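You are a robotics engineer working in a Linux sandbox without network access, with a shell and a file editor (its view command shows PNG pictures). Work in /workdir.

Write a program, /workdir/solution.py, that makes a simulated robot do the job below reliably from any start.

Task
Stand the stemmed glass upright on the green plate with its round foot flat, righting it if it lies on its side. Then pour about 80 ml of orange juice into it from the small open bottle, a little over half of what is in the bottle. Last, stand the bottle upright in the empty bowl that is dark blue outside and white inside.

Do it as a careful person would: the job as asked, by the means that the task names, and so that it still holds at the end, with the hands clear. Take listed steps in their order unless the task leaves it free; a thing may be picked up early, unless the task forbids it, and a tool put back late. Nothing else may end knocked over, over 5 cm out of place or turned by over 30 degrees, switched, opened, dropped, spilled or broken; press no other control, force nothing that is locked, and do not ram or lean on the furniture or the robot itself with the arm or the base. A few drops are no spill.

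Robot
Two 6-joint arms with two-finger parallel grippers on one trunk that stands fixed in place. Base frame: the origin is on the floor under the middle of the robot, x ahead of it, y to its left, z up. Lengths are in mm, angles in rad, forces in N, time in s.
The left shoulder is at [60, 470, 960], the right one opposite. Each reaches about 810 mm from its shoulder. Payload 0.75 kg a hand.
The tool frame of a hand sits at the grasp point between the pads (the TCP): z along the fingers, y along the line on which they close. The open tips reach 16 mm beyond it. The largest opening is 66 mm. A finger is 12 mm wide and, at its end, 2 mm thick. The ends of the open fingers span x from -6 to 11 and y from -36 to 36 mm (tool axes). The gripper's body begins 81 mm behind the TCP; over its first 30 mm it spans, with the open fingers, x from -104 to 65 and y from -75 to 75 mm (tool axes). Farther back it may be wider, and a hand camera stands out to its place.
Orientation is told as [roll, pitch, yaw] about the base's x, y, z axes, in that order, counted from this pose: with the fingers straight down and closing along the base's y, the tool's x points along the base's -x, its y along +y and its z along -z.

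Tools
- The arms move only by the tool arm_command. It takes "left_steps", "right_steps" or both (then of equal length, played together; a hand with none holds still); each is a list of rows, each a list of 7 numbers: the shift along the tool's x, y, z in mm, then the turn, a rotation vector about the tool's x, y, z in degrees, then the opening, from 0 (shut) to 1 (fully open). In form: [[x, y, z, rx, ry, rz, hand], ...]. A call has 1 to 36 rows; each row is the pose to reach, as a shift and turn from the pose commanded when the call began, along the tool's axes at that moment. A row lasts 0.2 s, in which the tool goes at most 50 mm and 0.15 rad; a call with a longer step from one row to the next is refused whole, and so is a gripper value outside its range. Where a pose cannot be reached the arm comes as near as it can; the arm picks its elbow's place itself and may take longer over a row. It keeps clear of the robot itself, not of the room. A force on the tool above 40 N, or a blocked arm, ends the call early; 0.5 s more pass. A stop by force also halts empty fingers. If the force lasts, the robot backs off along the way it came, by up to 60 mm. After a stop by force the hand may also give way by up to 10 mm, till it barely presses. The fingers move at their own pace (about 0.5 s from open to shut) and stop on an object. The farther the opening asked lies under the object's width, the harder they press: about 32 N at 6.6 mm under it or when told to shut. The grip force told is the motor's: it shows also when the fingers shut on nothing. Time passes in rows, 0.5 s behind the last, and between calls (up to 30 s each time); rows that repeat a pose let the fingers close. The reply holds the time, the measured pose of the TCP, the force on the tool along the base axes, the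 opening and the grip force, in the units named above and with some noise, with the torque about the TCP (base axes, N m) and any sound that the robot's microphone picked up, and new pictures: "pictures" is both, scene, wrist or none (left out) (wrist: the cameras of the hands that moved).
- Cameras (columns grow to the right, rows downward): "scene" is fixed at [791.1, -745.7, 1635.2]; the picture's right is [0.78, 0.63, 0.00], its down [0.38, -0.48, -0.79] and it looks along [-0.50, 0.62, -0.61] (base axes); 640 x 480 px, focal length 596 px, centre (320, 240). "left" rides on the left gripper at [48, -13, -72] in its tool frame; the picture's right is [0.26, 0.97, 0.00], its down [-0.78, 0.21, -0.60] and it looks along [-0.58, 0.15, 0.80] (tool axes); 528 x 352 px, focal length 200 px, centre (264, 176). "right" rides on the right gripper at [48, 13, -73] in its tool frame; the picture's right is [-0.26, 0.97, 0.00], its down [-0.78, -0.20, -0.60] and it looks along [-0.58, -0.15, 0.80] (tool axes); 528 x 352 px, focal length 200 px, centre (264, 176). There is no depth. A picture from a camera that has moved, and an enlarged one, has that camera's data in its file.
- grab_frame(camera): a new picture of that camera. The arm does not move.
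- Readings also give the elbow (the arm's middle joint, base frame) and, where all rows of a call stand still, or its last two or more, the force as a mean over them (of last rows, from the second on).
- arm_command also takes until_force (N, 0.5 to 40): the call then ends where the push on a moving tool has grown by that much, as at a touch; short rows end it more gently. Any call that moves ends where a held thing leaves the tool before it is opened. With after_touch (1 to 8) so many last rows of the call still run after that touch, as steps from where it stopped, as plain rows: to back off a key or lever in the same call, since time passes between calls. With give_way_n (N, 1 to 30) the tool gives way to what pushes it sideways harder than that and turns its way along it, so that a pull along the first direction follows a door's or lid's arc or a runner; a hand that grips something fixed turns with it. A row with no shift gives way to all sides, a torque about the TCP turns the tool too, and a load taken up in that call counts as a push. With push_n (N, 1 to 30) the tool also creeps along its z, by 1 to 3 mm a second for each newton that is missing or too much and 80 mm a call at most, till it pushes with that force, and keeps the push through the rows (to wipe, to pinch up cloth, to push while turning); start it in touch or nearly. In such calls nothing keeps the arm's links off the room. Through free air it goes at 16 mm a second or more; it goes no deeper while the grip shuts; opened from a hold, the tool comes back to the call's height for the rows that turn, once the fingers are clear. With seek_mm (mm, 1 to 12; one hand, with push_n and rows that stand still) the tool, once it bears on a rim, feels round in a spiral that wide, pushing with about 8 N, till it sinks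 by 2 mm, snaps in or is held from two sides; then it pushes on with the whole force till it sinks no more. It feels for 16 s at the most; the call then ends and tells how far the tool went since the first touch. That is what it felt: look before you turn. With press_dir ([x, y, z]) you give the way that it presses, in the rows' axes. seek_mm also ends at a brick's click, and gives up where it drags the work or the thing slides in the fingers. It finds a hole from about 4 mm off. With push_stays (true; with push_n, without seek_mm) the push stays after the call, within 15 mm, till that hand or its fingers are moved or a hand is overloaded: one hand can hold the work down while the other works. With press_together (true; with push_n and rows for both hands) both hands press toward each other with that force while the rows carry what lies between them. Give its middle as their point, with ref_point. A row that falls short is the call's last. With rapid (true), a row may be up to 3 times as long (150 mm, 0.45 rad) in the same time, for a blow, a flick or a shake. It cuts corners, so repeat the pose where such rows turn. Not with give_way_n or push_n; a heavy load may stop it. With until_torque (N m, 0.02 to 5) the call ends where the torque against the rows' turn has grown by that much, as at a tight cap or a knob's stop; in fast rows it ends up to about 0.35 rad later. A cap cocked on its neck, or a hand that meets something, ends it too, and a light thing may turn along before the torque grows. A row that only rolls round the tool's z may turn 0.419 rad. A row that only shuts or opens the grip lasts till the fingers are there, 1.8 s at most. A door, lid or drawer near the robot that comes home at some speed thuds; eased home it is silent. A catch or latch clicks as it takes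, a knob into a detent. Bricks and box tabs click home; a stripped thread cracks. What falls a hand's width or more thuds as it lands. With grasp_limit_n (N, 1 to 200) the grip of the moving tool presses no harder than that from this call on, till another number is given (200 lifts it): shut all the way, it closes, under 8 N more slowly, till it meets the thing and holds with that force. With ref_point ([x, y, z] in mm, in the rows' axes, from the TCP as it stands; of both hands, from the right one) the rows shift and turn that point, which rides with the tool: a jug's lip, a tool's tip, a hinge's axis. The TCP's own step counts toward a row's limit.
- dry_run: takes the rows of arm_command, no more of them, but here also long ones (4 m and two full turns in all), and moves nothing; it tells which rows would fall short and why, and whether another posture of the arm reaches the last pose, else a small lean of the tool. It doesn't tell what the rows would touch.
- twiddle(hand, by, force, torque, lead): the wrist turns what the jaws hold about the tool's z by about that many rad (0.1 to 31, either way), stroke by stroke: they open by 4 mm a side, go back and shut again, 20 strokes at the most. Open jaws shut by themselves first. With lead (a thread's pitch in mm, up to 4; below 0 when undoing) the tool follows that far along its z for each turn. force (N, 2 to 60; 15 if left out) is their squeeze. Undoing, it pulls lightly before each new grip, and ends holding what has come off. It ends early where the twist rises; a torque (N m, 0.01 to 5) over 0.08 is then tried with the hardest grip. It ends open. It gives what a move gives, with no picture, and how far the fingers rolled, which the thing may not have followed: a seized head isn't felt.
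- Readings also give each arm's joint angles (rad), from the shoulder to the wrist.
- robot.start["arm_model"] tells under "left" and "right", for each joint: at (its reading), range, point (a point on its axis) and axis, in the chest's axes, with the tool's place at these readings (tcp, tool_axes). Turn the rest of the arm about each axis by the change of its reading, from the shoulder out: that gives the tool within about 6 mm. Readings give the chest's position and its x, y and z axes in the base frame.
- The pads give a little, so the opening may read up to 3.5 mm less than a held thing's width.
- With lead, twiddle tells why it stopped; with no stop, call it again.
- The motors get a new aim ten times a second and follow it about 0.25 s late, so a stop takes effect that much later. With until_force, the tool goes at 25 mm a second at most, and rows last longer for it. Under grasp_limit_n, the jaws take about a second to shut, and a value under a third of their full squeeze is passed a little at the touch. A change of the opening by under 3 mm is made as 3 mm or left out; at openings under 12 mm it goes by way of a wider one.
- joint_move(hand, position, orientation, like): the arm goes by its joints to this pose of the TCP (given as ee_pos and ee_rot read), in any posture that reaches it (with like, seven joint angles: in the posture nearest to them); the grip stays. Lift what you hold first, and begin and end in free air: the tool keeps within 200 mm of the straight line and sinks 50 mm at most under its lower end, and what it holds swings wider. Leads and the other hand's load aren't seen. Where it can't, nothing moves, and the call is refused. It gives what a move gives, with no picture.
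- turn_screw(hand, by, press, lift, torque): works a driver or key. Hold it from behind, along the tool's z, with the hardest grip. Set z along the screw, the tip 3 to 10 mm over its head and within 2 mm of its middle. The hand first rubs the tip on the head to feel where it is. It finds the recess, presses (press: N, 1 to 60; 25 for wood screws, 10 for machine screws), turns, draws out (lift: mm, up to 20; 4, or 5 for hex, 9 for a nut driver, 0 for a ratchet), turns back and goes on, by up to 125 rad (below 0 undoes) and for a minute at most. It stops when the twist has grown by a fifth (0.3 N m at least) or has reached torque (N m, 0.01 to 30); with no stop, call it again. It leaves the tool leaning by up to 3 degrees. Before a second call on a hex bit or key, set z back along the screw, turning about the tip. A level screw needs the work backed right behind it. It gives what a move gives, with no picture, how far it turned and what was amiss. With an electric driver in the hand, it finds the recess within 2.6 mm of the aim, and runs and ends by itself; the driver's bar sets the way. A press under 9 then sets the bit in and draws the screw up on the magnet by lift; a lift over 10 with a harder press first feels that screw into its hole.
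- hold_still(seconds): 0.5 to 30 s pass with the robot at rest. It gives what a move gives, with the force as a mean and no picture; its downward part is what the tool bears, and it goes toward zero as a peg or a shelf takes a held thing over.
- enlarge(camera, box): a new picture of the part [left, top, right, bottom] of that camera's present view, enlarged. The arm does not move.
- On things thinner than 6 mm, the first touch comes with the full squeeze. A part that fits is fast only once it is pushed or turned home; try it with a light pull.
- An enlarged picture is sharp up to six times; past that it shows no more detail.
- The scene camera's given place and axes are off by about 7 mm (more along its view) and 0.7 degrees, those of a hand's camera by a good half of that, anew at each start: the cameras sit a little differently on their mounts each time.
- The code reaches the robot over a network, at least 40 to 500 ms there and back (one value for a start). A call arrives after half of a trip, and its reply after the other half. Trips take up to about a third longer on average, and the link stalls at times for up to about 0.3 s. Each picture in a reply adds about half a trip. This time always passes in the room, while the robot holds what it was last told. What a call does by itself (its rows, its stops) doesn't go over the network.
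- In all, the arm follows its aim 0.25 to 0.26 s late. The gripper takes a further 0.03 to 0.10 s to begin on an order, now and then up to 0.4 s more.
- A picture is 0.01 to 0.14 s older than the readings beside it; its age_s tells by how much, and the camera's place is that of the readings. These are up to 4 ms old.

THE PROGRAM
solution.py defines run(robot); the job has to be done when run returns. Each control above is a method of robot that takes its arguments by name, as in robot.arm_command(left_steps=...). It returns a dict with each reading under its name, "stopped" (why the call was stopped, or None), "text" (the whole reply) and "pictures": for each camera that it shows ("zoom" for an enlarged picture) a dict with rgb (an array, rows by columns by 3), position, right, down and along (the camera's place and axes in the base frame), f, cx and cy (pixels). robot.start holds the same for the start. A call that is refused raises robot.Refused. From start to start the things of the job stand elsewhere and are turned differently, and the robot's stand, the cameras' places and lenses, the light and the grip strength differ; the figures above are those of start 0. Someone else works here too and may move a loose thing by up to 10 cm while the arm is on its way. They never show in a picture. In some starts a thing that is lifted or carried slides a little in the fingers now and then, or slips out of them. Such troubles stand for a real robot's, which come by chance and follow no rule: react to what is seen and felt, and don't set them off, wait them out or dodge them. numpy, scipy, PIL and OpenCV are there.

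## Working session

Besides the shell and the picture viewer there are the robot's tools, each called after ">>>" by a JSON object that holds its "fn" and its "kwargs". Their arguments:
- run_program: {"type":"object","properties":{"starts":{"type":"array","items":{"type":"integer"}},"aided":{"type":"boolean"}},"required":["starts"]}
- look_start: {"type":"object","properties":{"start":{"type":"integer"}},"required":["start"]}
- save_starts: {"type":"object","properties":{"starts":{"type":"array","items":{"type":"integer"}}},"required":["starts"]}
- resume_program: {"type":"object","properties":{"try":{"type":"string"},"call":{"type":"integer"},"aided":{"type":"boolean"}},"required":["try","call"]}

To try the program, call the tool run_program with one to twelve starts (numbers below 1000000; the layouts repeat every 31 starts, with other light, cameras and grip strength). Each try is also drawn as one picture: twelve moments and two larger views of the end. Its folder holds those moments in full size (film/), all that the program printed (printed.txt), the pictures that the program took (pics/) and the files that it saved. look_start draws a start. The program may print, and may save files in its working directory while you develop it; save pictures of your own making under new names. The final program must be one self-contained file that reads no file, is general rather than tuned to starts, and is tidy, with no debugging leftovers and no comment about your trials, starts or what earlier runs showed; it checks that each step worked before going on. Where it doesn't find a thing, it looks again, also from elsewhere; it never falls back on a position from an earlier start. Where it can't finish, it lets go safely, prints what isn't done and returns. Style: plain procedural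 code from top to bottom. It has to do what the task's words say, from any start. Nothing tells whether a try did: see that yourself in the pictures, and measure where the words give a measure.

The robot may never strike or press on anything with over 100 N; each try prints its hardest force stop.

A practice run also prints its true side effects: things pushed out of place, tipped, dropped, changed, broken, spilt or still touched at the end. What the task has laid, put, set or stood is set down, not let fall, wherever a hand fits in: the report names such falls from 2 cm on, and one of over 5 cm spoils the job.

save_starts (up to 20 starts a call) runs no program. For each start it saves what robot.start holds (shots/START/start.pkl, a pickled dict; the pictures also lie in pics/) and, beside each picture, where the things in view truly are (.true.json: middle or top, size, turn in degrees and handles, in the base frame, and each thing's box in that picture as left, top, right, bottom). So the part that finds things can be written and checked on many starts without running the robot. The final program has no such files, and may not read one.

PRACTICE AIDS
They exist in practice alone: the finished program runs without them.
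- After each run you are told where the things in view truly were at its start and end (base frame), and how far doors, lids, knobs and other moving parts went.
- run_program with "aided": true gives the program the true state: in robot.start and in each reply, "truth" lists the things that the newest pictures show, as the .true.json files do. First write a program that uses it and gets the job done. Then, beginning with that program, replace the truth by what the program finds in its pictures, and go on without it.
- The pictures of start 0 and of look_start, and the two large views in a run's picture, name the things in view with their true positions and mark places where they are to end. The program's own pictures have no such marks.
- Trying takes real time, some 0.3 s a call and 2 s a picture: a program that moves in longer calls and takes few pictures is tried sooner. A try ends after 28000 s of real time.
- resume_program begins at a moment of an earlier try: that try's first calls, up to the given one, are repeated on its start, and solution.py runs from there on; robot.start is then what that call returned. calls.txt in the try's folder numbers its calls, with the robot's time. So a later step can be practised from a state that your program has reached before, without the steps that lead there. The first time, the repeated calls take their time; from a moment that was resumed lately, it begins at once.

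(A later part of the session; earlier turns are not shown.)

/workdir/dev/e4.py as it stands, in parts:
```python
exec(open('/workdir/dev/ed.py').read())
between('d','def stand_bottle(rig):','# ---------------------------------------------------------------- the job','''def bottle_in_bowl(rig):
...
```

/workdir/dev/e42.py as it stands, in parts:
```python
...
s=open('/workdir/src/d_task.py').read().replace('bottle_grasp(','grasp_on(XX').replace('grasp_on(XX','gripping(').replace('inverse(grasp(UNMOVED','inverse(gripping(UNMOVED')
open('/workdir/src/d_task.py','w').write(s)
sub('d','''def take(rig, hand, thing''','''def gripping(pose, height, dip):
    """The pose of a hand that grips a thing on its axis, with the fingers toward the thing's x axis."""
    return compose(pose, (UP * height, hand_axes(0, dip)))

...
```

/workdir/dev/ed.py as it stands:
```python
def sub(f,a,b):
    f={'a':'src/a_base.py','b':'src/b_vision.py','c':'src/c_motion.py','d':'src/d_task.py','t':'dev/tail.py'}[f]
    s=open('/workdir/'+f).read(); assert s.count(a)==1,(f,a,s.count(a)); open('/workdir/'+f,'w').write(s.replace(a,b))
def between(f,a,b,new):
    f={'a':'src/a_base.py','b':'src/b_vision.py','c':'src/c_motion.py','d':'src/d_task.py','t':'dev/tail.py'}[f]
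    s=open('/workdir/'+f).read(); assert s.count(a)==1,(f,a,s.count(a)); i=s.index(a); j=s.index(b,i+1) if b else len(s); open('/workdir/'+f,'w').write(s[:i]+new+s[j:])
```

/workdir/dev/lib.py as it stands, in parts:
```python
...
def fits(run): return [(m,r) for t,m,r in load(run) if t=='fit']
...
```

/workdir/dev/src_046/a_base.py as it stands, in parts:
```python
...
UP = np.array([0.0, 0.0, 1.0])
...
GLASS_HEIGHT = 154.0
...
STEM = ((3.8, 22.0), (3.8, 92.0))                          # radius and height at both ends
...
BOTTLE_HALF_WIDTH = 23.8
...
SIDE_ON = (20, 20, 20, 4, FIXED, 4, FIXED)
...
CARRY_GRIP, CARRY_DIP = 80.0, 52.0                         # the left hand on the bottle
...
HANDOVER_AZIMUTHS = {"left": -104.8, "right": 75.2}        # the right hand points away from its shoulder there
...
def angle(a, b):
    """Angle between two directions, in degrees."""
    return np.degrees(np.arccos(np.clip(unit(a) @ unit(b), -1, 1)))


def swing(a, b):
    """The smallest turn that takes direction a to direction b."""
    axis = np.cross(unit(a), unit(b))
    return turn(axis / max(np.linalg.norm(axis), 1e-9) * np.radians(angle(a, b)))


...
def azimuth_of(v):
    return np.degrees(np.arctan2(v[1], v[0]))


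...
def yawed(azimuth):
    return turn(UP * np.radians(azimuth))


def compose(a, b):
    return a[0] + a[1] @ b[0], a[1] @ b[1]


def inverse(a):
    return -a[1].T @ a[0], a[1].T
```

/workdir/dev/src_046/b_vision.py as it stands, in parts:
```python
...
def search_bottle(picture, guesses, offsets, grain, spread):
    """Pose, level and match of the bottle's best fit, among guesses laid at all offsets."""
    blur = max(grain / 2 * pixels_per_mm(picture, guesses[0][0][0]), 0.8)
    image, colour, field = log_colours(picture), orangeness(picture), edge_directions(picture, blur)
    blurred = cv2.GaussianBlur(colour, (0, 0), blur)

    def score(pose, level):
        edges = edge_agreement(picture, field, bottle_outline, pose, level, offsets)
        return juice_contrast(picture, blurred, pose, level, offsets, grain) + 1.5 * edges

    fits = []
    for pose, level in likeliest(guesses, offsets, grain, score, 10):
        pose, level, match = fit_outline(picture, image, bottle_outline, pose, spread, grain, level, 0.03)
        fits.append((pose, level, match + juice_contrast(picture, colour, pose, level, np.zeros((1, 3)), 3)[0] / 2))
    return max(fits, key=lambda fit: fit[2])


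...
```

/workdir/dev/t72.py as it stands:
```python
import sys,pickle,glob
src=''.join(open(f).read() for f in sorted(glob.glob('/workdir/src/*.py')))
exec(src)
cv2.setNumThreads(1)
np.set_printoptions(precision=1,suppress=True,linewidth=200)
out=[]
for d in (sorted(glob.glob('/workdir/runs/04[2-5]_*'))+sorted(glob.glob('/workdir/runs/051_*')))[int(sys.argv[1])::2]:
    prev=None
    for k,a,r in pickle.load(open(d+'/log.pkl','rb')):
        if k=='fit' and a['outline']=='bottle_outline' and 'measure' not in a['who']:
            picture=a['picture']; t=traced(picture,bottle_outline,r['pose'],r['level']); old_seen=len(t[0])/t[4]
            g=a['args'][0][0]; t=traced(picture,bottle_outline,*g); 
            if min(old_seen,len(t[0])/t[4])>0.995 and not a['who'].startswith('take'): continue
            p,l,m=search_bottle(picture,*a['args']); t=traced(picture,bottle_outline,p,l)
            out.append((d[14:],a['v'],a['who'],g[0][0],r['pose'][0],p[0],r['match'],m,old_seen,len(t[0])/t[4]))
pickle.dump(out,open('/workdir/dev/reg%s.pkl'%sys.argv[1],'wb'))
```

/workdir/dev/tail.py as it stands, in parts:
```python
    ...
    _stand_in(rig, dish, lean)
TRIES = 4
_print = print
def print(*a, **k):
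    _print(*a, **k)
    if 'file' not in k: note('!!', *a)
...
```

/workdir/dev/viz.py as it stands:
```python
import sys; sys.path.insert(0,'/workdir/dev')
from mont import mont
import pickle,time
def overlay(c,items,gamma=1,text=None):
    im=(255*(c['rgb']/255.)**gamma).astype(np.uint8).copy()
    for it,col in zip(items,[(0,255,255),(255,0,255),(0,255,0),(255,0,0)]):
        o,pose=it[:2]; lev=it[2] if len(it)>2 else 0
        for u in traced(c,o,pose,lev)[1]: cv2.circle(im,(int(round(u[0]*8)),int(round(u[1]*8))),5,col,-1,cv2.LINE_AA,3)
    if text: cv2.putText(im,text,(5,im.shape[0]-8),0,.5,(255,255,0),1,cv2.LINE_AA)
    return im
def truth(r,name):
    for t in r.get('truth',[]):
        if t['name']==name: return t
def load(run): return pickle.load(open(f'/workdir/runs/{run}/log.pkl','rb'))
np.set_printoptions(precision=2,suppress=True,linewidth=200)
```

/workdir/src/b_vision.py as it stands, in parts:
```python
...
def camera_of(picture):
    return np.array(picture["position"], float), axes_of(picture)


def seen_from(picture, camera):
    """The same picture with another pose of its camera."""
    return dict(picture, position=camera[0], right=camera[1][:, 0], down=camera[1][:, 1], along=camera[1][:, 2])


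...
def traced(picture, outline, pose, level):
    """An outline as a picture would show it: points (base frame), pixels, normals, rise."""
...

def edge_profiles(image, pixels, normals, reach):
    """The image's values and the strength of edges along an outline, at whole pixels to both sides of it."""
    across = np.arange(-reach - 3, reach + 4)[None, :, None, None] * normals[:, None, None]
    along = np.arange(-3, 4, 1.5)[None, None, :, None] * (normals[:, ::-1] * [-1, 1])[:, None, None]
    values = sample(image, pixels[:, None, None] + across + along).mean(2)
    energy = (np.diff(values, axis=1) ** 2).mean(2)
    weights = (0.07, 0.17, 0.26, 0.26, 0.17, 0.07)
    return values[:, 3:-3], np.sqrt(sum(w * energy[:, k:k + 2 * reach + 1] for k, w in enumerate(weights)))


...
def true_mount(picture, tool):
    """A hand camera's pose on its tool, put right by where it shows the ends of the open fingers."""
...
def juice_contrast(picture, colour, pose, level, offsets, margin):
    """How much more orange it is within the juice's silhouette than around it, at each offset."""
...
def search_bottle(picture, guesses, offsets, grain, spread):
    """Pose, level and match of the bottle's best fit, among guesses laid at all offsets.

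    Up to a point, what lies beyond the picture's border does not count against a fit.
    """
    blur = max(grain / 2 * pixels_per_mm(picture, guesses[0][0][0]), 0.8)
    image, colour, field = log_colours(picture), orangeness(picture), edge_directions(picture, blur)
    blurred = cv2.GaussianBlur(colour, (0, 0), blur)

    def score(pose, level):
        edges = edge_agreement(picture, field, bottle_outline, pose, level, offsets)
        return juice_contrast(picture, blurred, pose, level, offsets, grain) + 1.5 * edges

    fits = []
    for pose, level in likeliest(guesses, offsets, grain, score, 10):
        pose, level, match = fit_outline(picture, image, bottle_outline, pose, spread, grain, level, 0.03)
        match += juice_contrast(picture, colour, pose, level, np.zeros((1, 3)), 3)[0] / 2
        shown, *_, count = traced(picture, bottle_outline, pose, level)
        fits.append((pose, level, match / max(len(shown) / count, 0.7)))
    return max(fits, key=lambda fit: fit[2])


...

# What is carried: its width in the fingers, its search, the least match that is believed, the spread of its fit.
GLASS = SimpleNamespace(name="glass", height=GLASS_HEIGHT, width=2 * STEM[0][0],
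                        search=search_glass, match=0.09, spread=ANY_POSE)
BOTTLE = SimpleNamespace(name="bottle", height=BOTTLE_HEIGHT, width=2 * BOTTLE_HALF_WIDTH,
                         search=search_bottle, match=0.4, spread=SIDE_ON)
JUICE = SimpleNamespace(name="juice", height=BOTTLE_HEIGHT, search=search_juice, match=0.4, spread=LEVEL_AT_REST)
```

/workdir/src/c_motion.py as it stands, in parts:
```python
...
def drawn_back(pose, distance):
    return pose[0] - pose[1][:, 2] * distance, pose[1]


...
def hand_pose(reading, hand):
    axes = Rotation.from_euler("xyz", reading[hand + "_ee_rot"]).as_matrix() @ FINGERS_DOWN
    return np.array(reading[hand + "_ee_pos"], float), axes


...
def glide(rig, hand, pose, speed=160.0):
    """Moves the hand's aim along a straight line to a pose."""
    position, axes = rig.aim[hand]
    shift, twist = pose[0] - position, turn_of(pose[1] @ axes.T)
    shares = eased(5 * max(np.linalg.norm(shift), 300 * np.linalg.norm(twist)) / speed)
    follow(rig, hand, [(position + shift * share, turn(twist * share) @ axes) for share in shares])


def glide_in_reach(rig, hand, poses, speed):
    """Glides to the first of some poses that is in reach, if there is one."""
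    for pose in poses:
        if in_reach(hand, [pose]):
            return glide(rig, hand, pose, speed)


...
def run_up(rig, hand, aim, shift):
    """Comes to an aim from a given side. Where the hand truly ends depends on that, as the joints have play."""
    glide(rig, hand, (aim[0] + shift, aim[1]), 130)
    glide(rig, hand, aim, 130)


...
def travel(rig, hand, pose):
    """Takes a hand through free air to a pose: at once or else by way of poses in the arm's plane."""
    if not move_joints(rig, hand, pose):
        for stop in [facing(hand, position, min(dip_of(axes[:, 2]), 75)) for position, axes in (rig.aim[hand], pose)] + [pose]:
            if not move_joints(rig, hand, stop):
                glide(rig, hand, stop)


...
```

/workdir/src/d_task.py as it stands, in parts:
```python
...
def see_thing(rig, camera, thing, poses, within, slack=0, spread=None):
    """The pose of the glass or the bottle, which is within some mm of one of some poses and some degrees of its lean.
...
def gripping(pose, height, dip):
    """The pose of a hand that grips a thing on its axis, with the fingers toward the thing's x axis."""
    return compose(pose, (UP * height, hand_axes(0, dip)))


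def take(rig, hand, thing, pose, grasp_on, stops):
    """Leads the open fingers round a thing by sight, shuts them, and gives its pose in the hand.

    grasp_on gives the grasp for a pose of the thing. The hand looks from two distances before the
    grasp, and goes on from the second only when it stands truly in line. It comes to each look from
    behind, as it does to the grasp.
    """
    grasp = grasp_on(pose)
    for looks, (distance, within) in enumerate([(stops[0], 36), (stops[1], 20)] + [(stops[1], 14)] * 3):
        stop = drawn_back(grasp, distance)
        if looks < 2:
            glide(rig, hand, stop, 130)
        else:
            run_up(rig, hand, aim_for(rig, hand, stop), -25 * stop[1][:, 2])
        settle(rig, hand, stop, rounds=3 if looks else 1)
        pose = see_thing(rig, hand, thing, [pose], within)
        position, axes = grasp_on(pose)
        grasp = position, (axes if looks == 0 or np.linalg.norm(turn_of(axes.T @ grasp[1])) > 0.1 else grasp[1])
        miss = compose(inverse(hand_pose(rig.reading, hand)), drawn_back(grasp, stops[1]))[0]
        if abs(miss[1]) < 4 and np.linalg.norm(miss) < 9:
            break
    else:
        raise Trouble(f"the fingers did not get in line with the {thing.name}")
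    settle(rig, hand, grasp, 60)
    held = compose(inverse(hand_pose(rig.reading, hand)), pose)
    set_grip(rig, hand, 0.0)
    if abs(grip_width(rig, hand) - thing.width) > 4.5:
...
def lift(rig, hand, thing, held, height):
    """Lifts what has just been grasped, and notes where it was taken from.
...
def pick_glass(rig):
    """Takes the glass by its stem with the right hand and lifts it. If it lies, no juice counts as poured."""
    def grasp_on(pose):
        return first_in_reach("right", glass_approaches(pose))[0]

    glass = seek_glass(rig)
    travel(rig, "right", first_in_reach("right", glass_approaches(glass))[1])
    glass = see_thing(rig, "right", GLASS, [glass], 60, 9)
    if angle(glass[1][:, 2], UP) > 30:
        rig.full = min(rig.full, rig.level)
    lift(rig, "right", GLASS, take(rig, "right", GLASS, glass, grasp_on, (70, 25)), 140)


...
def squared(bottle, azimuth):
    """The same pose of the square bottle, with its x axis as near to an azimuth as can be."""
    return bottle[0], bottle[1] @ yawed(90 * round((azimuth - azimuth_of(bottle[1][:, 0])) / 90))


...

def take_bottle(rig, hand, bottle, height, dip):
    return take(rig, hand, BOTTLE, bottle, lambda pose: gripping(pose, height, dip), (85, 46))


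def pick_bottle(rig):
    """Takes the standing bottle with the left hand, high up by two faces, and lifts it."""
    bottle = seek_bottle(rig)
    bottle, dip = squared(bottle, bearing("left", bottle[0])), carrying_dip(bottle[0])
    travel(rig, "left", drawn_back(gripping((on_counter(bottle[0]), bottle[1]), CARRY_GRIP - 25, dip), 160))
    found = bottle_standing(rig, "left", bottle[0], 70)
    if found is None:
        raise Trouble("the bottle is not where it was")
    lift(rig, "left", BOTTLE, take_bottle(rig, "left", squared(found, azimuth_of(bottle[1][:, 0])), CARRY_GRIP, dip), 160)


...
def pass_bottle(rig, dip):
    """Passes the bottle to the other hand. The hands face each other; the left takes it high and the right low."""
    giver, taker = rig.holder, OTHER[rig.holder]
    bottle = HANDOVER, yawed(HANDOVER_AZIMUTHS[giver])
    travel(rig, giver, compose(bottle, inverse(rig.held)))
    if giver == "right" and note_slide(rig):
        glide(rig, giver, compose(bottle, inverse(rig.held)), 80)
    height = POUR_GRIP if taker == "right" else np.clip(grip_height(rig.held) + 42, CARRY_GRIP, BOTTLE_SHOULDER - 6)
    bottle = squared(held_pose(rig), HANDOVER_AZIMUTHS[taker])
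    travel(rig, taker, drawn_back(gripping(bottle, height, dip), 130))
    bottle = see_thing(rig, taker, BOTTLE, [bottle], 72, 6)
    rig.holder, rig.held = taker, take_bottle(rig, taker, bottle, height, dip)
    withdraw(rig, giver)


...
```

```bash
cd /workdir && grep -n -B6 -A12 " v60 " runs/043_start805939/dbg.txt | cut -c1-170; cat > dev/t73.py <<'EOF'
exec(open('/workdir/dev/lib.py').read())
log=pickle.load(open('/workdir/runs/043_start805939/log.pkl','rb'))
ims=[]
for k,a,r in log:
    if k=='fit' and a['v']==60:
        pic=a['picture']; p,l,m=search_bottle(pic,*a['args'])
        for pose in (a['args'][0][4][0],r['pose'],p):
            im=pic['rgb'].copy()
            for u in traced(pic,bottle_outline,pose,l)[1]: cv2.circle(im,(int(u[0]),int(u[1])),1,(0,255,255),-1)
            ims.append(im[...,::-1])
cv2.imwrite('/workdir/dev/v.png',np.hstack(ims))
EOF
python dev/t73.py
```

```text
152-   v57 glass_on_plate<check_glass dish plate [ 467.3 -180.1  900.2] tilt 0.0 az 154 yaw 0.0 level 0.0 m 0.00 (0.6s) 
153-   v58 glass_on_plate<check_glass search glass [ 470.4 -184.9  905.8] tilt 1.0 az -70 yaw 0.0 level 29.2 m 0.30 (0.8s) 
154-#165 298.8 move_joints<rest l at [ 231.7  298.  1166.5] err [ 1.7 -2.  -3.5] [ 0.8  1.  -0.4] F [ 6. -3. 10.] w 66.0 0.1 q4,5 0.01 1.43  
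155-#166 300.8 pour<serve_juice r at [ 345.5 -166.6 1157.2] err [  3.2   2.5 -18.7] [-1.7  1.9  0.1] F [  4.   1. -11.] w 47.5 31.4 q4,5 -0.01 -0.39  
156-   v59 seek_dish<stand_bottle dish bowl [441.7  85.7 880.1] tilt 2.6 az 6 yaw 90.0 level 0.0 m 0.00 (0.6s) 
157-#168 302.8 move_joints<pass_bottle r at [ 200.6   53.3 1075.2] err [ 1.5 -3.1 -8.6] [-1.   0.1 -0.3] F [ -3. -13.  -2.] w 47.5 31.5 q4,5 0.01 -0.29  
158:   v60 note_slide<note_slide search bottle [ 200.2   57.6 1046. ] tilt 1.8 az -29 yaw 76.1 level 28.8 m 0.70 (0.6s) 
159-   SLIDE False tcp in thing [-3.7  0.  33.8] dip 10.3 -> seen [-3.1  0.8 29.8] dip 11.8
160-#171 308.0 move_joints<pass_bottle l at [ 224.   140.1 1217.7] err [ 2.   2.4 -5.2] [0.8 0.3 0.7] F [ -7.   7. -12.] w 66.0 0.0 q4,5 0.55 1.55  
161-   v61 pass_bottle<stand_bottle search bottle [ 207.    45.5 1028.6] tilt 6.9 az 163 yaw 81.2 level 29.2 m 0.82 (1.0s) 
162-#174 313.8 take<take_bottle l at [ 201.8  100.1 1162.5] err [  3.8  -2.3 -11.1] [ 1.6  0.7 -0.1] F [  9. -12.   9.] w 66.0 0.1 q4,5 0.36 1.19  
163-#175 314.9 settle<take l at [ 196.6  102.2 1169.8] err [  2.4  -2.5 -14.9] [ 2.1  1.2 -0.2] F [ 5. -5. -1.] w 66.0 0.1 q4,5 0.35 1.19  
164-   v62 take<take_bottle search bottle [ 201.8   47.5 1035.3] tilt 6.1 az 158 yaw 79.6 level 29.2 m 0.68 (0.7s) 
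165-#178 318.4 take<take_bottle l at [ 195.3   81.2 1149.1] err [-0.2  1.3 -1.2] [ 0.5 -0.2  0.2] F [2. 1. 7.] w 66.0 0.1 q4,5 0.37 1.12  
166-   v63 take<take_bottle search bottle [ 198.7   45.8 1034. ] tilt 5.9 az 152 yaw 75.1 level 29.2 m 0.66 (0.7s) 
167-#181 322.7 settle<take l at [ 192.1   49.6 1114.4] err [ 0.3  1.3 -0.9] [ 0.7 -0.   0.1] F [2. 1. 6.] w 66.0 0.1 q4,5 0.37 0.99  
168-#182 324.3 set_grip<set_grip l at [ 190.6   49.  1113.3] err [-1.2  0.7 -2. ] [ 0.6  0.2 -0.1] F [-0.  2.  5.] w 47.0 32.7 q4,5 0.37 0.99  
169-#183 325.9 withdraw<pass_bottle r at [ 199.8   56.  1073.2] err [  0.7  -0.4 -18.6] [-2.2  0.8 -0.2] F [ 1. -4. -6.] w 65.5 0.1 q4,5 0.01 -0.25  
170-#184 328.9 glide_in_reach<withdraw r at [ 169.5  -52.4 1119.9] err [  0.6   5.3 -11.5] [-1.6  0.6  0. ] F [ 3. 13.  0.] w 65.5 0.0 q4,5 0.01 -0.13  
```

View /workdir/dev/v.png

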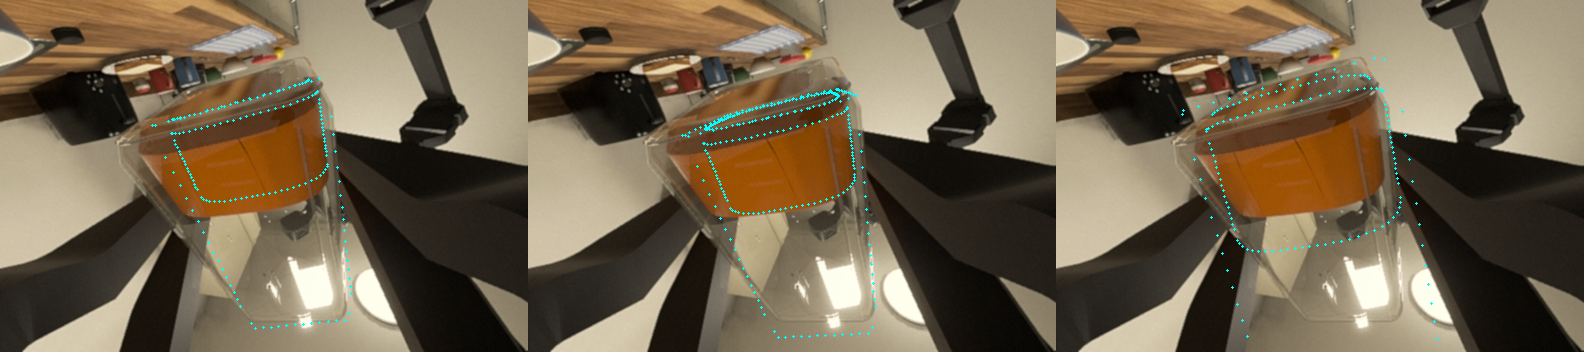

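```bash
cd /workdir && python - <<'EOF'
exec(open('/workdir/dev/ed.py').read())
sub('b','''        match += juice_contrast(picture, colour, pose, level, np.zeros((1, 3)), 3)[0] / 2
        shown, *_, count = traced(picture, bottle_outline, pose, level)
        fits.append((pose, level, match / max(len(shown) / count, 0.7)))
    return max(fits, key=lambda fit: fit[2])
''','''        fits.append((pose, level, match + juice_contrast(picture, colour, pose, level, np.zeros((1, 3)), 3)[0] / 2))
    return max(fits, key=lambda fit: fit[2] / max(share_in_view(picture, bottle_outline, *fit[:2]), 0.7))
''')
sub('b','''    Up to a point, what lies beyond the picture's border does not count against a fit.
''','''    Up to a point, a fit is not put behind another for what lies beyond the picture's border.
''')
sub('b','''def edge_profiles(image, pixels, normals, reach):
''','''def share_in_view(picture, outline, pose, level):
    points, *_, count = traced(picture, outline, pose, level)
    return len(points) / count


def edge_profiles(image, pixels, normals, reach):
''')
sub('c','''    glide(rig, hand, (aim[0] + shift, aim[1]), 130)
''','''    glide_in_reach(rig, hand, [(aim[0] + share * shift, aim[1]) for share in (1, 0.5)], 130)
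''')
EOF
(OMP_NUM_THREADS=1 python dev/t72.py 0 & OMP_NUM_THREADS=1 python dev/t72.py 1; wait); python - <<'EOF'
import pickle,numpy as np,collections,cv2,glob
np.set_printoptions(precision=1,suppress=True,linewidth=200)
o=pickle.load(open('/workdir/dev/reg0.pkl','rb'))+pickle.load(open('/workdir/dev/reg1.pkl','rb'))
for e in o:
    if np.linalg.norm(e[4]-e[5])>1.5: print(e[0],e[1],e[2],'new-guess',e[5]-e[3],'m %.2f -> %.2f'%e[6:8])
ims=[cv2.resize(cv2.imread('/workdir/runs/050_start830183/pics/%03d_zoom.png'%k),(528,352)) for k in (87,91,96,101,105,120)]
cv2.imwrite('/workdir/dev/v.png',np.vstack([np.hstack(ims[:3]),np.hstack(ims[3:])]))
EOF
```

```text
042_start259535 67 take<take_bottle new-guess [-0.9 -1.6 -1. ] m 0.57 -> 0.57
042_start854878 20 seek_bottle<pick_bottle new-guess [-28.9  23.5  -8. ] m 0.29 -> 0.27
042_start854878 26 take<take_bottle new-guess [-0.5 -3.9  1.9] m 0.74 -> 0.74
043_start147946 66 take<take_bottle new-guess [-1.3  0.5  2. ] m 0.64 -> 0.62
044_start95696 31 take<take_bottle new-guess [-0.3  0.9 -1.8] m 0.63 -> 0.61
051_start830183 70 take<take_bottle new-guess [-0.8 -3.7 -2.8] m 0.53 -> 0.48
051_start830183 71 take<take_bottle new-guess [-0.6 -5.   1. ] m 0.34 -> 0.34
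051_start830183 76 take<take_bottle new-guess [-1.9  3.   2.9] m 0.50 -> 0.49
051_start830183 77 take<take_bottle new-guess [9.2 5.2 4.1] m 0.32 -> 0.31
051_start830183 82 take<take_bottle new-guess [-1.1 -3.2 -2.7] m 0.53 -> 0.52
042_start751651 78 pass_bottle<stand_bottle new-guess [-7.5  3.2  9. ] m 0.77 -> 0.76
043_start805939 19 take<take_bottle new-guess [-1.3 -1.2 -3.3] m 0.60 -> 0.60
043_start805939 60 note_slide<note_slide new-guess [ -6.2 -20.7  -1. ] m 0.70 -> 0.61
```

View /workdir/dev/v.png

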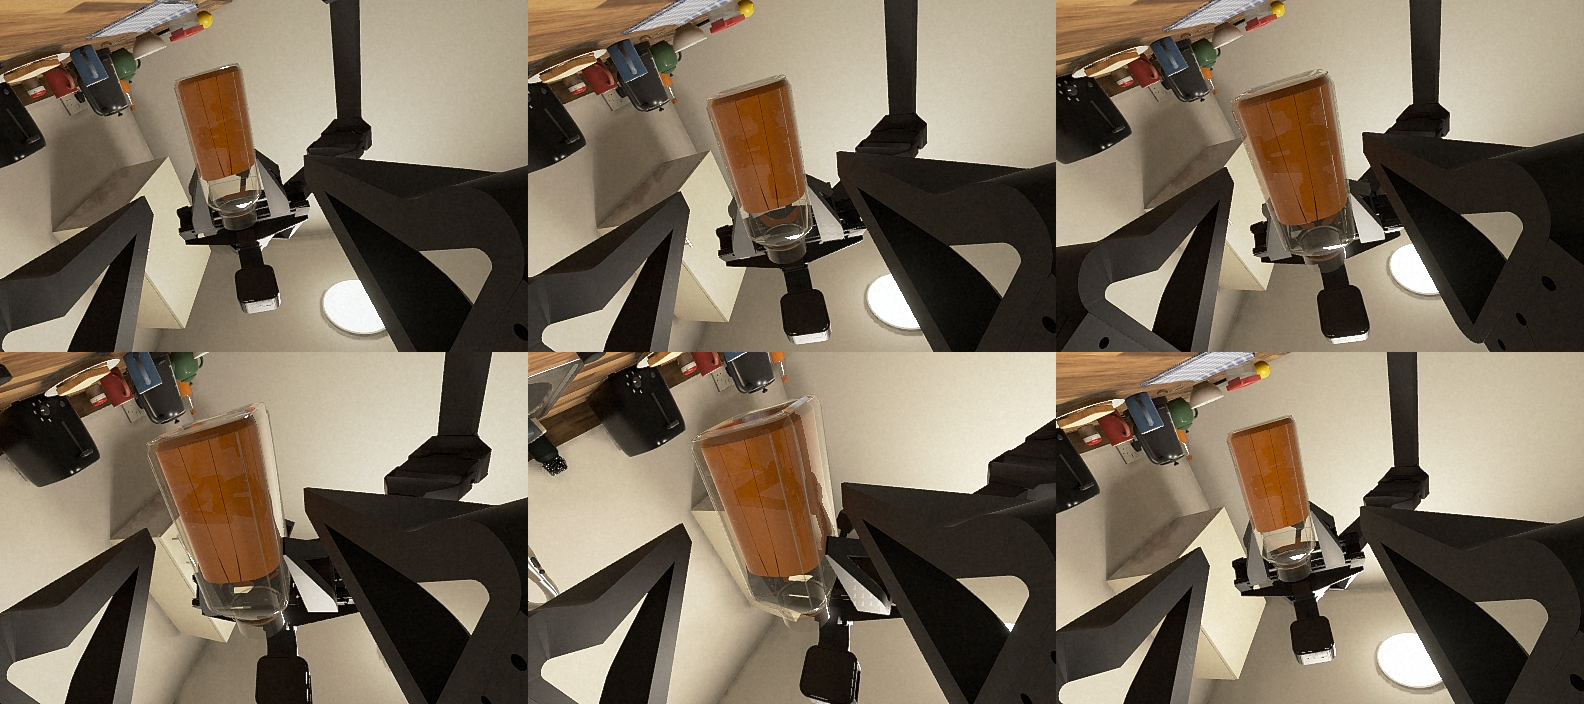

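```bash
cd /workdir && cat runs/050_start830183/pics/087_zoom.json; cat > dev/t74.py <<'EOF'
exec(open('/workdir/dev/lib.py').read())
import json
np.set_printoptions(precision=1,suppress=True,linewidth=200)
D='/workdir/runs/050_start830183/pics/'
start=pickle.load(open('/workdir/runs/051_start830183/log.pkl','rb'))[0][2]
tool=hand_pose(start,'right'); nominal=compose(inverse(tool),camera_of(start['pictures']['right'])); mount=true_mount(start['pictures']['right'],tool)
def pic(k):
    j=json.load(open(D+'%03d_zoom.json'%k)); j=j.get('camera',j) if isinstance(j.get('camera'),dict) else j
    p=dict(j,rgb=cv2.imread(D+'%03d_zoom.png'%k)[...,::-1].copy())
    for f in ('position','right','down','along'): p[f]=np.array(p[f],float)
    hand=compose(camera_of(p),inverse(nominal))
    return seen_from(p,compose(hand,mount)),hand
EOF
python dev/t74.py; grep -E "search bottle" runs/051_start830183/dbg.txt | head -12 | cut -c1-150
```

```text
{"position": [143.1, -134.2, 1013.5], "right": [-0.9299, 0.2418, 0.2772], "down": [0.0718, -0.6197, 0.7815], "along": [0.3607, 0.7467, 0.559], "f": 263.4, "cx": 216.7, "cy": 231.2, "age_s": 0.022}   v20 seek_bottle<pick_bottle search bottle [535.6 198.8 895.2] tilt 0.6 az -168 yaw 8.0 level 71.3 m 0.75 (1.1s) 
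   v21 pick_bottle<serve_juice search bottle [530.1 194.5 910. ] tilt 5.0 az -156 yaw 1.4 level 71.3 m 0.68 (0.9s) 
   v22 take<take_bottle search bottle [530.4 192.7 907.5] tilt 4.8 az -178 yaw 3.8 level 71.4 m 0.69 (0.6s) 
   v23 take<take_bottle search bottle [530.8 193.7 905.6] tilt 4.7 az -176 yaw 4.3 level 71.4 m 0.70 (0.5s) 
   v24 pass_bottle<serve_juice search bottle [ 209.1   60.2 1019. ] tilt 2.8 az -71 yaw 74.9 level 71.4 m 1.08 (0.7s) 
   v25 take<take_bottle search bottle [ 210.    66.7 1024.9] tilt 3.0 az -69 yaw 73.6 level 71.4 m 0.91 (0.6s) 
   v26 take<take_bottle search bottle [ 209.6   66.8 1028.9] tilt 2.9 az -71 yaw 72.6 level 71.4 m 0.85 (0.5s) 
   v27 note_slide<note_slide search bottle [ 208.8   69.1 1023.2] tilt 5.1 az -82 yaw 73.1 level 74.2 m 0.94 (0.4s) 
   v31 steer<pour search bottle [ 455.  -253.9 1109.2] tilt 1.2 az 96 yaw 32.2 level 70.8 m 0.81 (2.3s) 
   v33 steer<pour search bottle [ 450.1 -234.1 1064.5] tilt 0.8 az 146 yaw 33.5 level 70.9 m 0.69 (2.3s) 
   v34 measure_juice<measure_juice search bottle [ 450.1 -233.7 1064.3] tilt 0.7 az 145 yaw 33.4 level 70.7 m 0.70 (1.3s) 
   v35 measure_juice<measure_juice search bottle [ 450.1 -233.7 1064.3] tilt 0.7 az 145 yaw 33.4 level 70.8 m 0.70 (1.4s) 
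```

```bash
cd /workdir && cat > dev/t75.py <<'EOF'
import glob,re,numpy as np
for d in sorted(glob.glob('runs/04[2-5]_*'))+sorted(glob.glob('runs/051_*')):
    out=[];cur=None
    for l in open(d+'/dbg.txt'):
        m=re.search(r'v\d+ (\S+) search bottle .* yaw ([\d.]+) level .* m ([\d.]+)',l)
        if m and m.group(1).startswith('pass_bottle'): cur=['%+.0f'%(float(m.group(2))-75.2)]
        elif m and m.group(1).startswith('take') and cur is not None: cur.append('%+.0f'%(float(m.group(2))-75.2))
        elif cur and ('set_grip' in l or l.startswith('!!')):
            w=re.search(r' ([lr]) at .* w ([\d.]+)',l); out.append(' '.join(cur)+(' %s w%s'%w.groups() if w else ' FAIL')); cur=None
    print(d[5:].ljust(17),' | '.join(o.ljust(26) for o in out))
EOF
python dev/t75.py
```

```text
042_start259535   -1 +3 -2 r w47.4           | -2 -3 -4 -1 l w47.7       
042_start364259   -3 -1 +4 r w47.9           | -5 +1 +1 l w47.1          
042_start632803   +2 +7 +1 +1 r w47.8        | -0 +0 -2 l w47.3          
042_start662405   -1 +0 +0 r w47.7           | -1 +1 -1 l w47.1          
042_start701422   +5 +5 +2 r w47.6           | -2 -3 -5 l w47.3          
042_start751651   -7 -2 -2 r w47.6           | -0 +2 +2 l w47.3          
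042_start753554   -2 -12 -0 +3 r w47.6       | +1 +1 -0 l w47.1          
042_start807810   +5 +7 +1 r w48.4           | -5 -6 -6 l w47.2          
042_start854878   +4 +6 +7 r w47.5           | -3 -5 -5 l w47.2          
042_start957423   +1 +0 -5 r w47.9           | +2 +1 +0 l w47.2          
043_start147946   +6 +1 -5 r w47.5           | +8 +4 +3 l w47.2          
043_start265804   -2 +2 +4 +7 r w48.0        | -3 -1 -0 l w47.3          
043_start37459    +3 +5 +9 r w47.4           | +0 -5 -4 l w47.4          
043_start492752   -5 -3 +2 r w47.7           | -0 -2 -2 l w47.2          
043_start509      +1 +2 -3 r w47.5           | -3 -3 -4 l w47.0          
043_start582926   -9 -2 +1 r w47.7           | +5 +8 +8 l w48.3          
043_start595807   +0 -2 -4 r w47.5           | +2 +1 -1 l w47.0          
043_start673368   -2 -3 +1 r w48.2           | -1 +0 +1 l w47.2          
043_start774326   -1 -5 -4 r w47.6           | +0 +0 -2 l w47.2          
043_start805939   -10 -7 -6 r w47.9          | +6 +4 -0 l w47.0          
043_start81907    
043_start834989   -6 -3 +3 +8 r w47.9        | -5 -3 -3 l w47.2          
044_start153315   +3 +5 +6 r w47.5           | -5 -6 -6 l w47.2          
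044_start329008   +2 +4 -1 r w47.8           | -3 -1 -3 l w47.4          
044_start371509   -5 -2 +2 r w47.9           | +4 +4 +3 l w47.0          
044_start401130   +6 +9 +10 +9 r w47.5       | -2 -4 +1 +0 l w47.9       
044_start49128    -9 -5 +0 r w46.6           | -2 -2 -2 l w47.2          
044_start544420   +3 -10 -1 +2 r w47.6       | -5 -4 -2 l w47.6          
044_start592048   -7 -2 -4 r w47.8           | -6 -2 +2 l w48.2          
044_start661284   -5 -1 -2 -9 -4 -5 r w47.6  | +4 +4 +3 l w47.2          
044_start73651    -2 -0 +1 r w47.5           | +1 -0 -0 l w47.3          
044_start834330   +6 +7 +2 r w47.7           | -1 -3 -5 l w47.4          
044_start95696    +5 +1 -5 r w48.3           | +0 -1 -3 l w47.1          
044_start962905   +5 +3 -1 r w47.7           | -2 +0 +0 l w47.5          
045_start73651    -2 -2 +3 r w47.5           | +3 +2 +2 l w47.3          
051_start395573   +5 +6 +5 r w47.6           | -2 -3 -4 l w47.2          
051_start830183   -0 -2 -3 r w47.3           | +2 -2 -6 -7 FAIL           | -7 +1 -6 -8 FAIL           | +2 -2 -5 -3 FAIL           | -7 +1 -0 l w47.0          
```

```bash
cd /workdir && cat >> dev/t74.py <<'EOF'
from types import SimpleNamespace
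def see(p,pose,within,slack,spread=SIDE_ON):
    global look_at
    look_at=lambda *a:p
    rig=SimpleNamespace(level=71.4,full=0)
    return see_thing(rig,'right',BOTTLE,[pose],within,slack,spread)
for mode in ('chained','anchored'):
    pose=(np.array([205,58,1030.]),yawed(75.2)); print(mode); ims=[]
    for k,within,slack in ((87,72,6),(91,36,0),(96,20,0),(101,14,0),(105,14,0)):
        p,hand=pic(k)
        if mode=='anchored': pose=(pose[0],swing(UP,pose[1][:,2])@yawed(75.2))
        pose=see(p,pose,within,slack)
        print(k,'hand',hand[0],'az %.1f'%azimuth_of(hand[1][:,2]),'bottle',pose[0],'yaw %.1f tilt %.1f'%(azimuth_of(pose[1][:,0]),angle(pose[1][:,2],UP)))
        im=p['rgb'].copy()
        for u in traced(p,bottle_outline,pose,71.4)[1]: cv2.circle(im,(int(u[0]),int(u[1])),1,(0,255,255),-1)
        ims.append(cv2.resize(im[...,::-1],(528,352))[:,100:420])
    cv2.imwrite('/workdir/dev/v_%s.png'%mode,np.hstack(ims))
cv2.imwrite('/workdir/dev/v.png',np.vstack([cv2.imread('/workdir/dev/v_%s.png'%m) for m in ('chained','anchored')]))
EOF
python dev/t74.py
```

```text
chained
87 hand [ 175.   -68.5 1058.2] az 75.7 bottle [ 210.4   65.7 1021.6] yaw 78.4 tilt 2.3
91 hand [ 187.5  -20.3 1053.4] az 74.0 bottle [ 209.9   67.3 1026.9] yaw 77.7 tilt 1.9
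96 hand [ 200.2   24.6 1058.5] az 75.2 bottle [ 209.6   66.9 1029.5] yaw 80.9 tilt 0.9
101 hand [ 189.7   23.8 1061.4] az 61.7 bottle [ 213.9   72.4 1023.7] yaw 69.4 tilt 4.1
105 hand [ 184.2   24.6 1059.8] az 50.2 bottle [ 212.7   68.1 1031.2] yaw 67.9 tilt 2.9
anchored
87 hand [ 175.   -68.5 1058.2] az 75.7 bottle [ 210.4   65.7 1021.6] yaw 78.4 tilt 2.3
91 hand [ 187.5  -20.3 1053.4] az 74.0 bottle [ 209.9   67.6 1027. ] yaw 77.9 tilt 2.1
96 hand [ 200.2   24.6 1058.5] az 75.2 bottle [ 209.6   66.5 1029.5] yaw 80.7 tilt 0.8
101 hand [ 189.7   23.8 1061.4] az 61.7 bottle [ 212.6   66.6 1029.5] yaw 65.1 tilt 0.9
105 hand [ 184.2   24.6 1059.8] az 50.2 bottle [ 212.8   68.1 1031.3] yaw 68.8 tilt 2.8
```

View /workdir/dev/v.png

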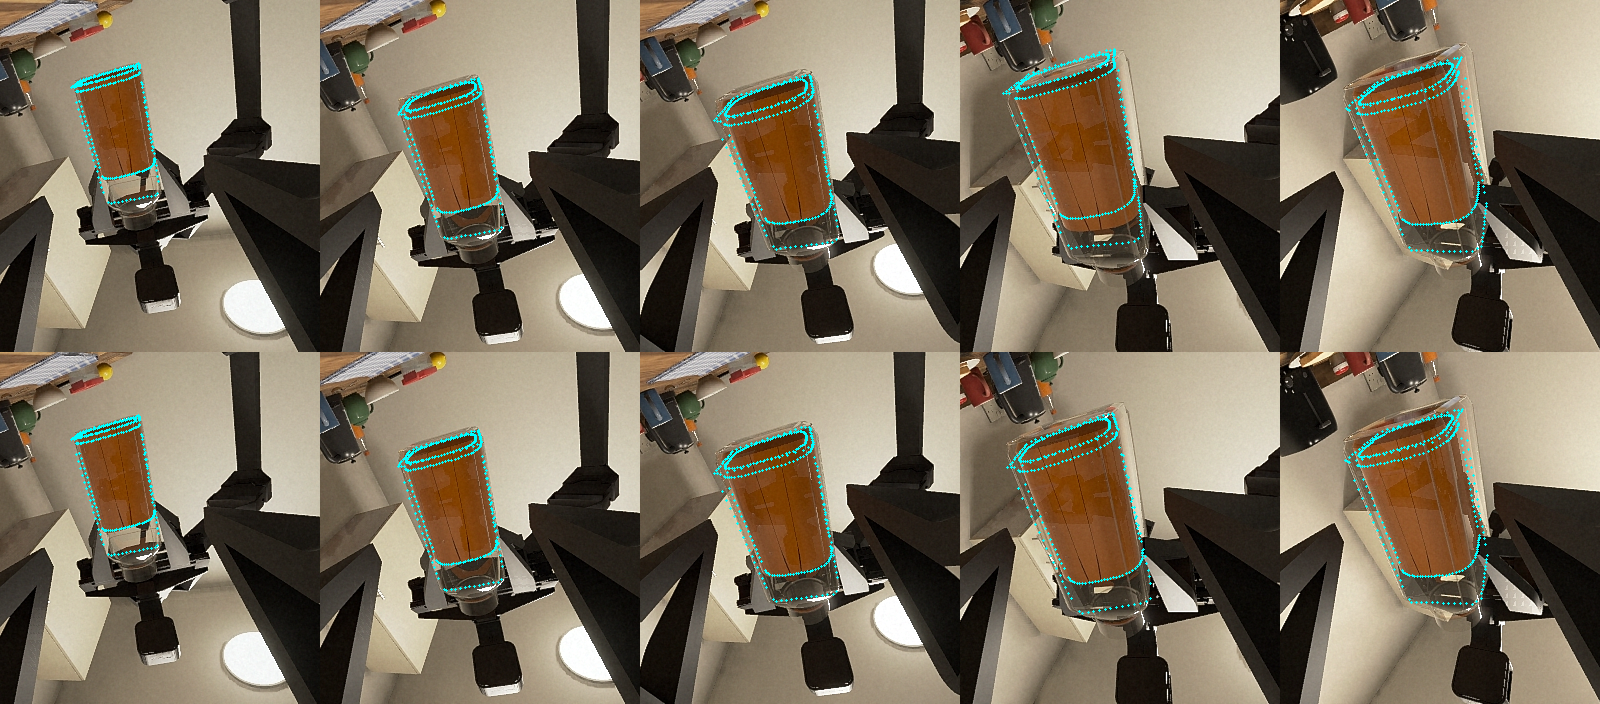

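```bash
cd /workdir && python - <<'EOF'
exec(open('/workdir/dev/ed.py').read())
sub('d','''def take_bottle(rig, hand, bottle, height, dip):
    return take(rig, hand, BOTTLE, bottle, lambda pose: gripping(pose, height, dip), (85, 46))


''','')
sub('d','''    lift(rig, "left", BOTTLE, take_bottle(rig, "left", squared(found, azimuth_of(bottle[1][:, 0])), CARRY_GRIP, dip), 160)
''','''    bottle = squared(found, azimuth_of(bottle[1][:, 0]))
    lift(rig, "left", BOTTLE, take(rig, "left", BOTTLE, bottle, lambda pose: gripping(pose, CARRY_GRIP, dip)), 160)
''')
sub('d','''    """Passes the bottle to the other hand. The hands face each other; the left takes it high and the right low."""
    giver, taker''','''    """Passes the bottle to the other hand. The hands face each other; the left takes it high and the right low.

    The giver's pads fix its turn about its own axis, which a picture from the front hardly tells.
    """
    def grasp_on(pose):
        return gripping((pose[0], swing(UP, pose[1][:, 2]) @ yawed(HANDOVER_AZIMUTHS[taker])), height, dip)

    giver, taker''')
sub('d','''    travel(rig, taker, drawn_back(gripping(bottle, height, dip), 130))
''','''    travel(rig, taker, drawn_back(grasp_on(bottle), 130))
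''')
sub('d','''taker, take_bottle(rig, taker, bottle, height, dip)''','''taker, take(rig, taker, BOTTLE, bottle, grasp_on)''')
sub('d','''take(rig, "right", GLASS, glass, grasp_on, (70, 25))''','''take(rig, "right", GLASS, glass, grasp_on)''')
sub('d','''def take(rig, hand, thing, pose, grasp_on, stops):''','''def take(rig, hand, thing, pose, grasp_on):''')
sub('d','''    grasp = grasp_on(pose)
    for looks, (distance, within) in enumerate([(stops[0], 36), (stops[1], 20)] + [(stops[1], 14)] * 3):
''','''    grasp, (far, near) = grasp_on(pose), thing.stops
    for looks, (distance, within) in enumerate([(far, 36), (near, 20)] + [(near, 14)] * 3):
''')
sub('d','''drawn_back(grasp, stops[1]))[0]''','''drawn_back(grasp, near))[0]''')
sub('b','''# What is carried: its width in the fingers, its search, the least match that is believed, the spread of its fit.
GLASS = SimpleNamespace(name="glass", height=GLASS_HEIGHT, width=2 * STEM[0][0],
''','''# What is carried: its width in the fingers, how far before the grasp a hand stops to look at it,
# its search, the least match that is believed, the spread of its fit.
GLASS = SimpleNamespace(name="glass", height=GLASS_HEIGHT, width=2 * STEM[0][0], stops=(70, 25),
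''')
sub('b','''width=2 * BOTTLE_HALF_WIDTH,
''','''width=2 * BOTTLE_HALF_WIDTH, stops=(85, 46),
''')
EOF
grep -n "take_bottle\|stops" src/*.py; sed -n '/^def pass_bottle/,/^def put_back/p' src/d_task.py; sed -i 's/^TRIES = 4$//' dev/tail.py; ./build.sh dev/tail.py
```

```text
src/b_vision.py:395:# What is carried: its width in the fingers, how far before the grasp a hand stops to look at it,
src/b_vision.py:397:GLASS = SimpleNamespace(name="glass", height=GLASS_HEIGHT, width=2 * STEM[0][0], stops=(70, 25),
src/b_vision.py:399:BOTTLE = SimpleNamespace(name="bottle", height=BOTTLE_HEIGHT, width=2 * BOTTLE_HALF_WIDTH, stops=(85, 46),
src/d_task.py:131:    grasp, (far, near) = grasp_on(pose), thing.stops
def pass_bottle(rig, dip):
    """Passes the bottle to the other hand. The hands face each other; the left takes it high and the right low.

    The giver's pads fix its turn about its own axis, which a picture from the front hardly tells.
    """
    def grasp_on(pose):
        return gripping((pose[0], swing(UP, pose[1][:, 2]) @ yawed(HANDOVER_AZIMUTHS[taker])), height, dip)

    giver, taker = rig.holder, OTHER[rig.holder]
    bottle = HANDOVER, yawed(HANDOVER_AZIMUTHS[giver])
    travel(rig, giver, compose(bottle, inverse(rig.held)))
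    if giver == "right" and note_slide(rig):
        glide(rig, giver, compose(bottle, inverse(rig.held)), 80)
    height = POUR_GRIP if taker == "right" else np.clip(grip_height(rig.held) + 42, CARRY_GRIP, BOTTLE_SHOULDER - 6)
    bottle = squared(held_pose(rig), HANDOVER_AZIMUTHS[taker])
    travel(rig, taker, drawn_back(grasp_on(bottle), 130))
    bottle = see_thing(rig, taker, BOTTLE, [bottle], 72, 6)
    rig.holder, rig.held = taker, take(rig, taker, BOTTLE, bottle, grasp_on)
    withdraw(rig, giver)


def put_back(rig):
1505 solution.py
```

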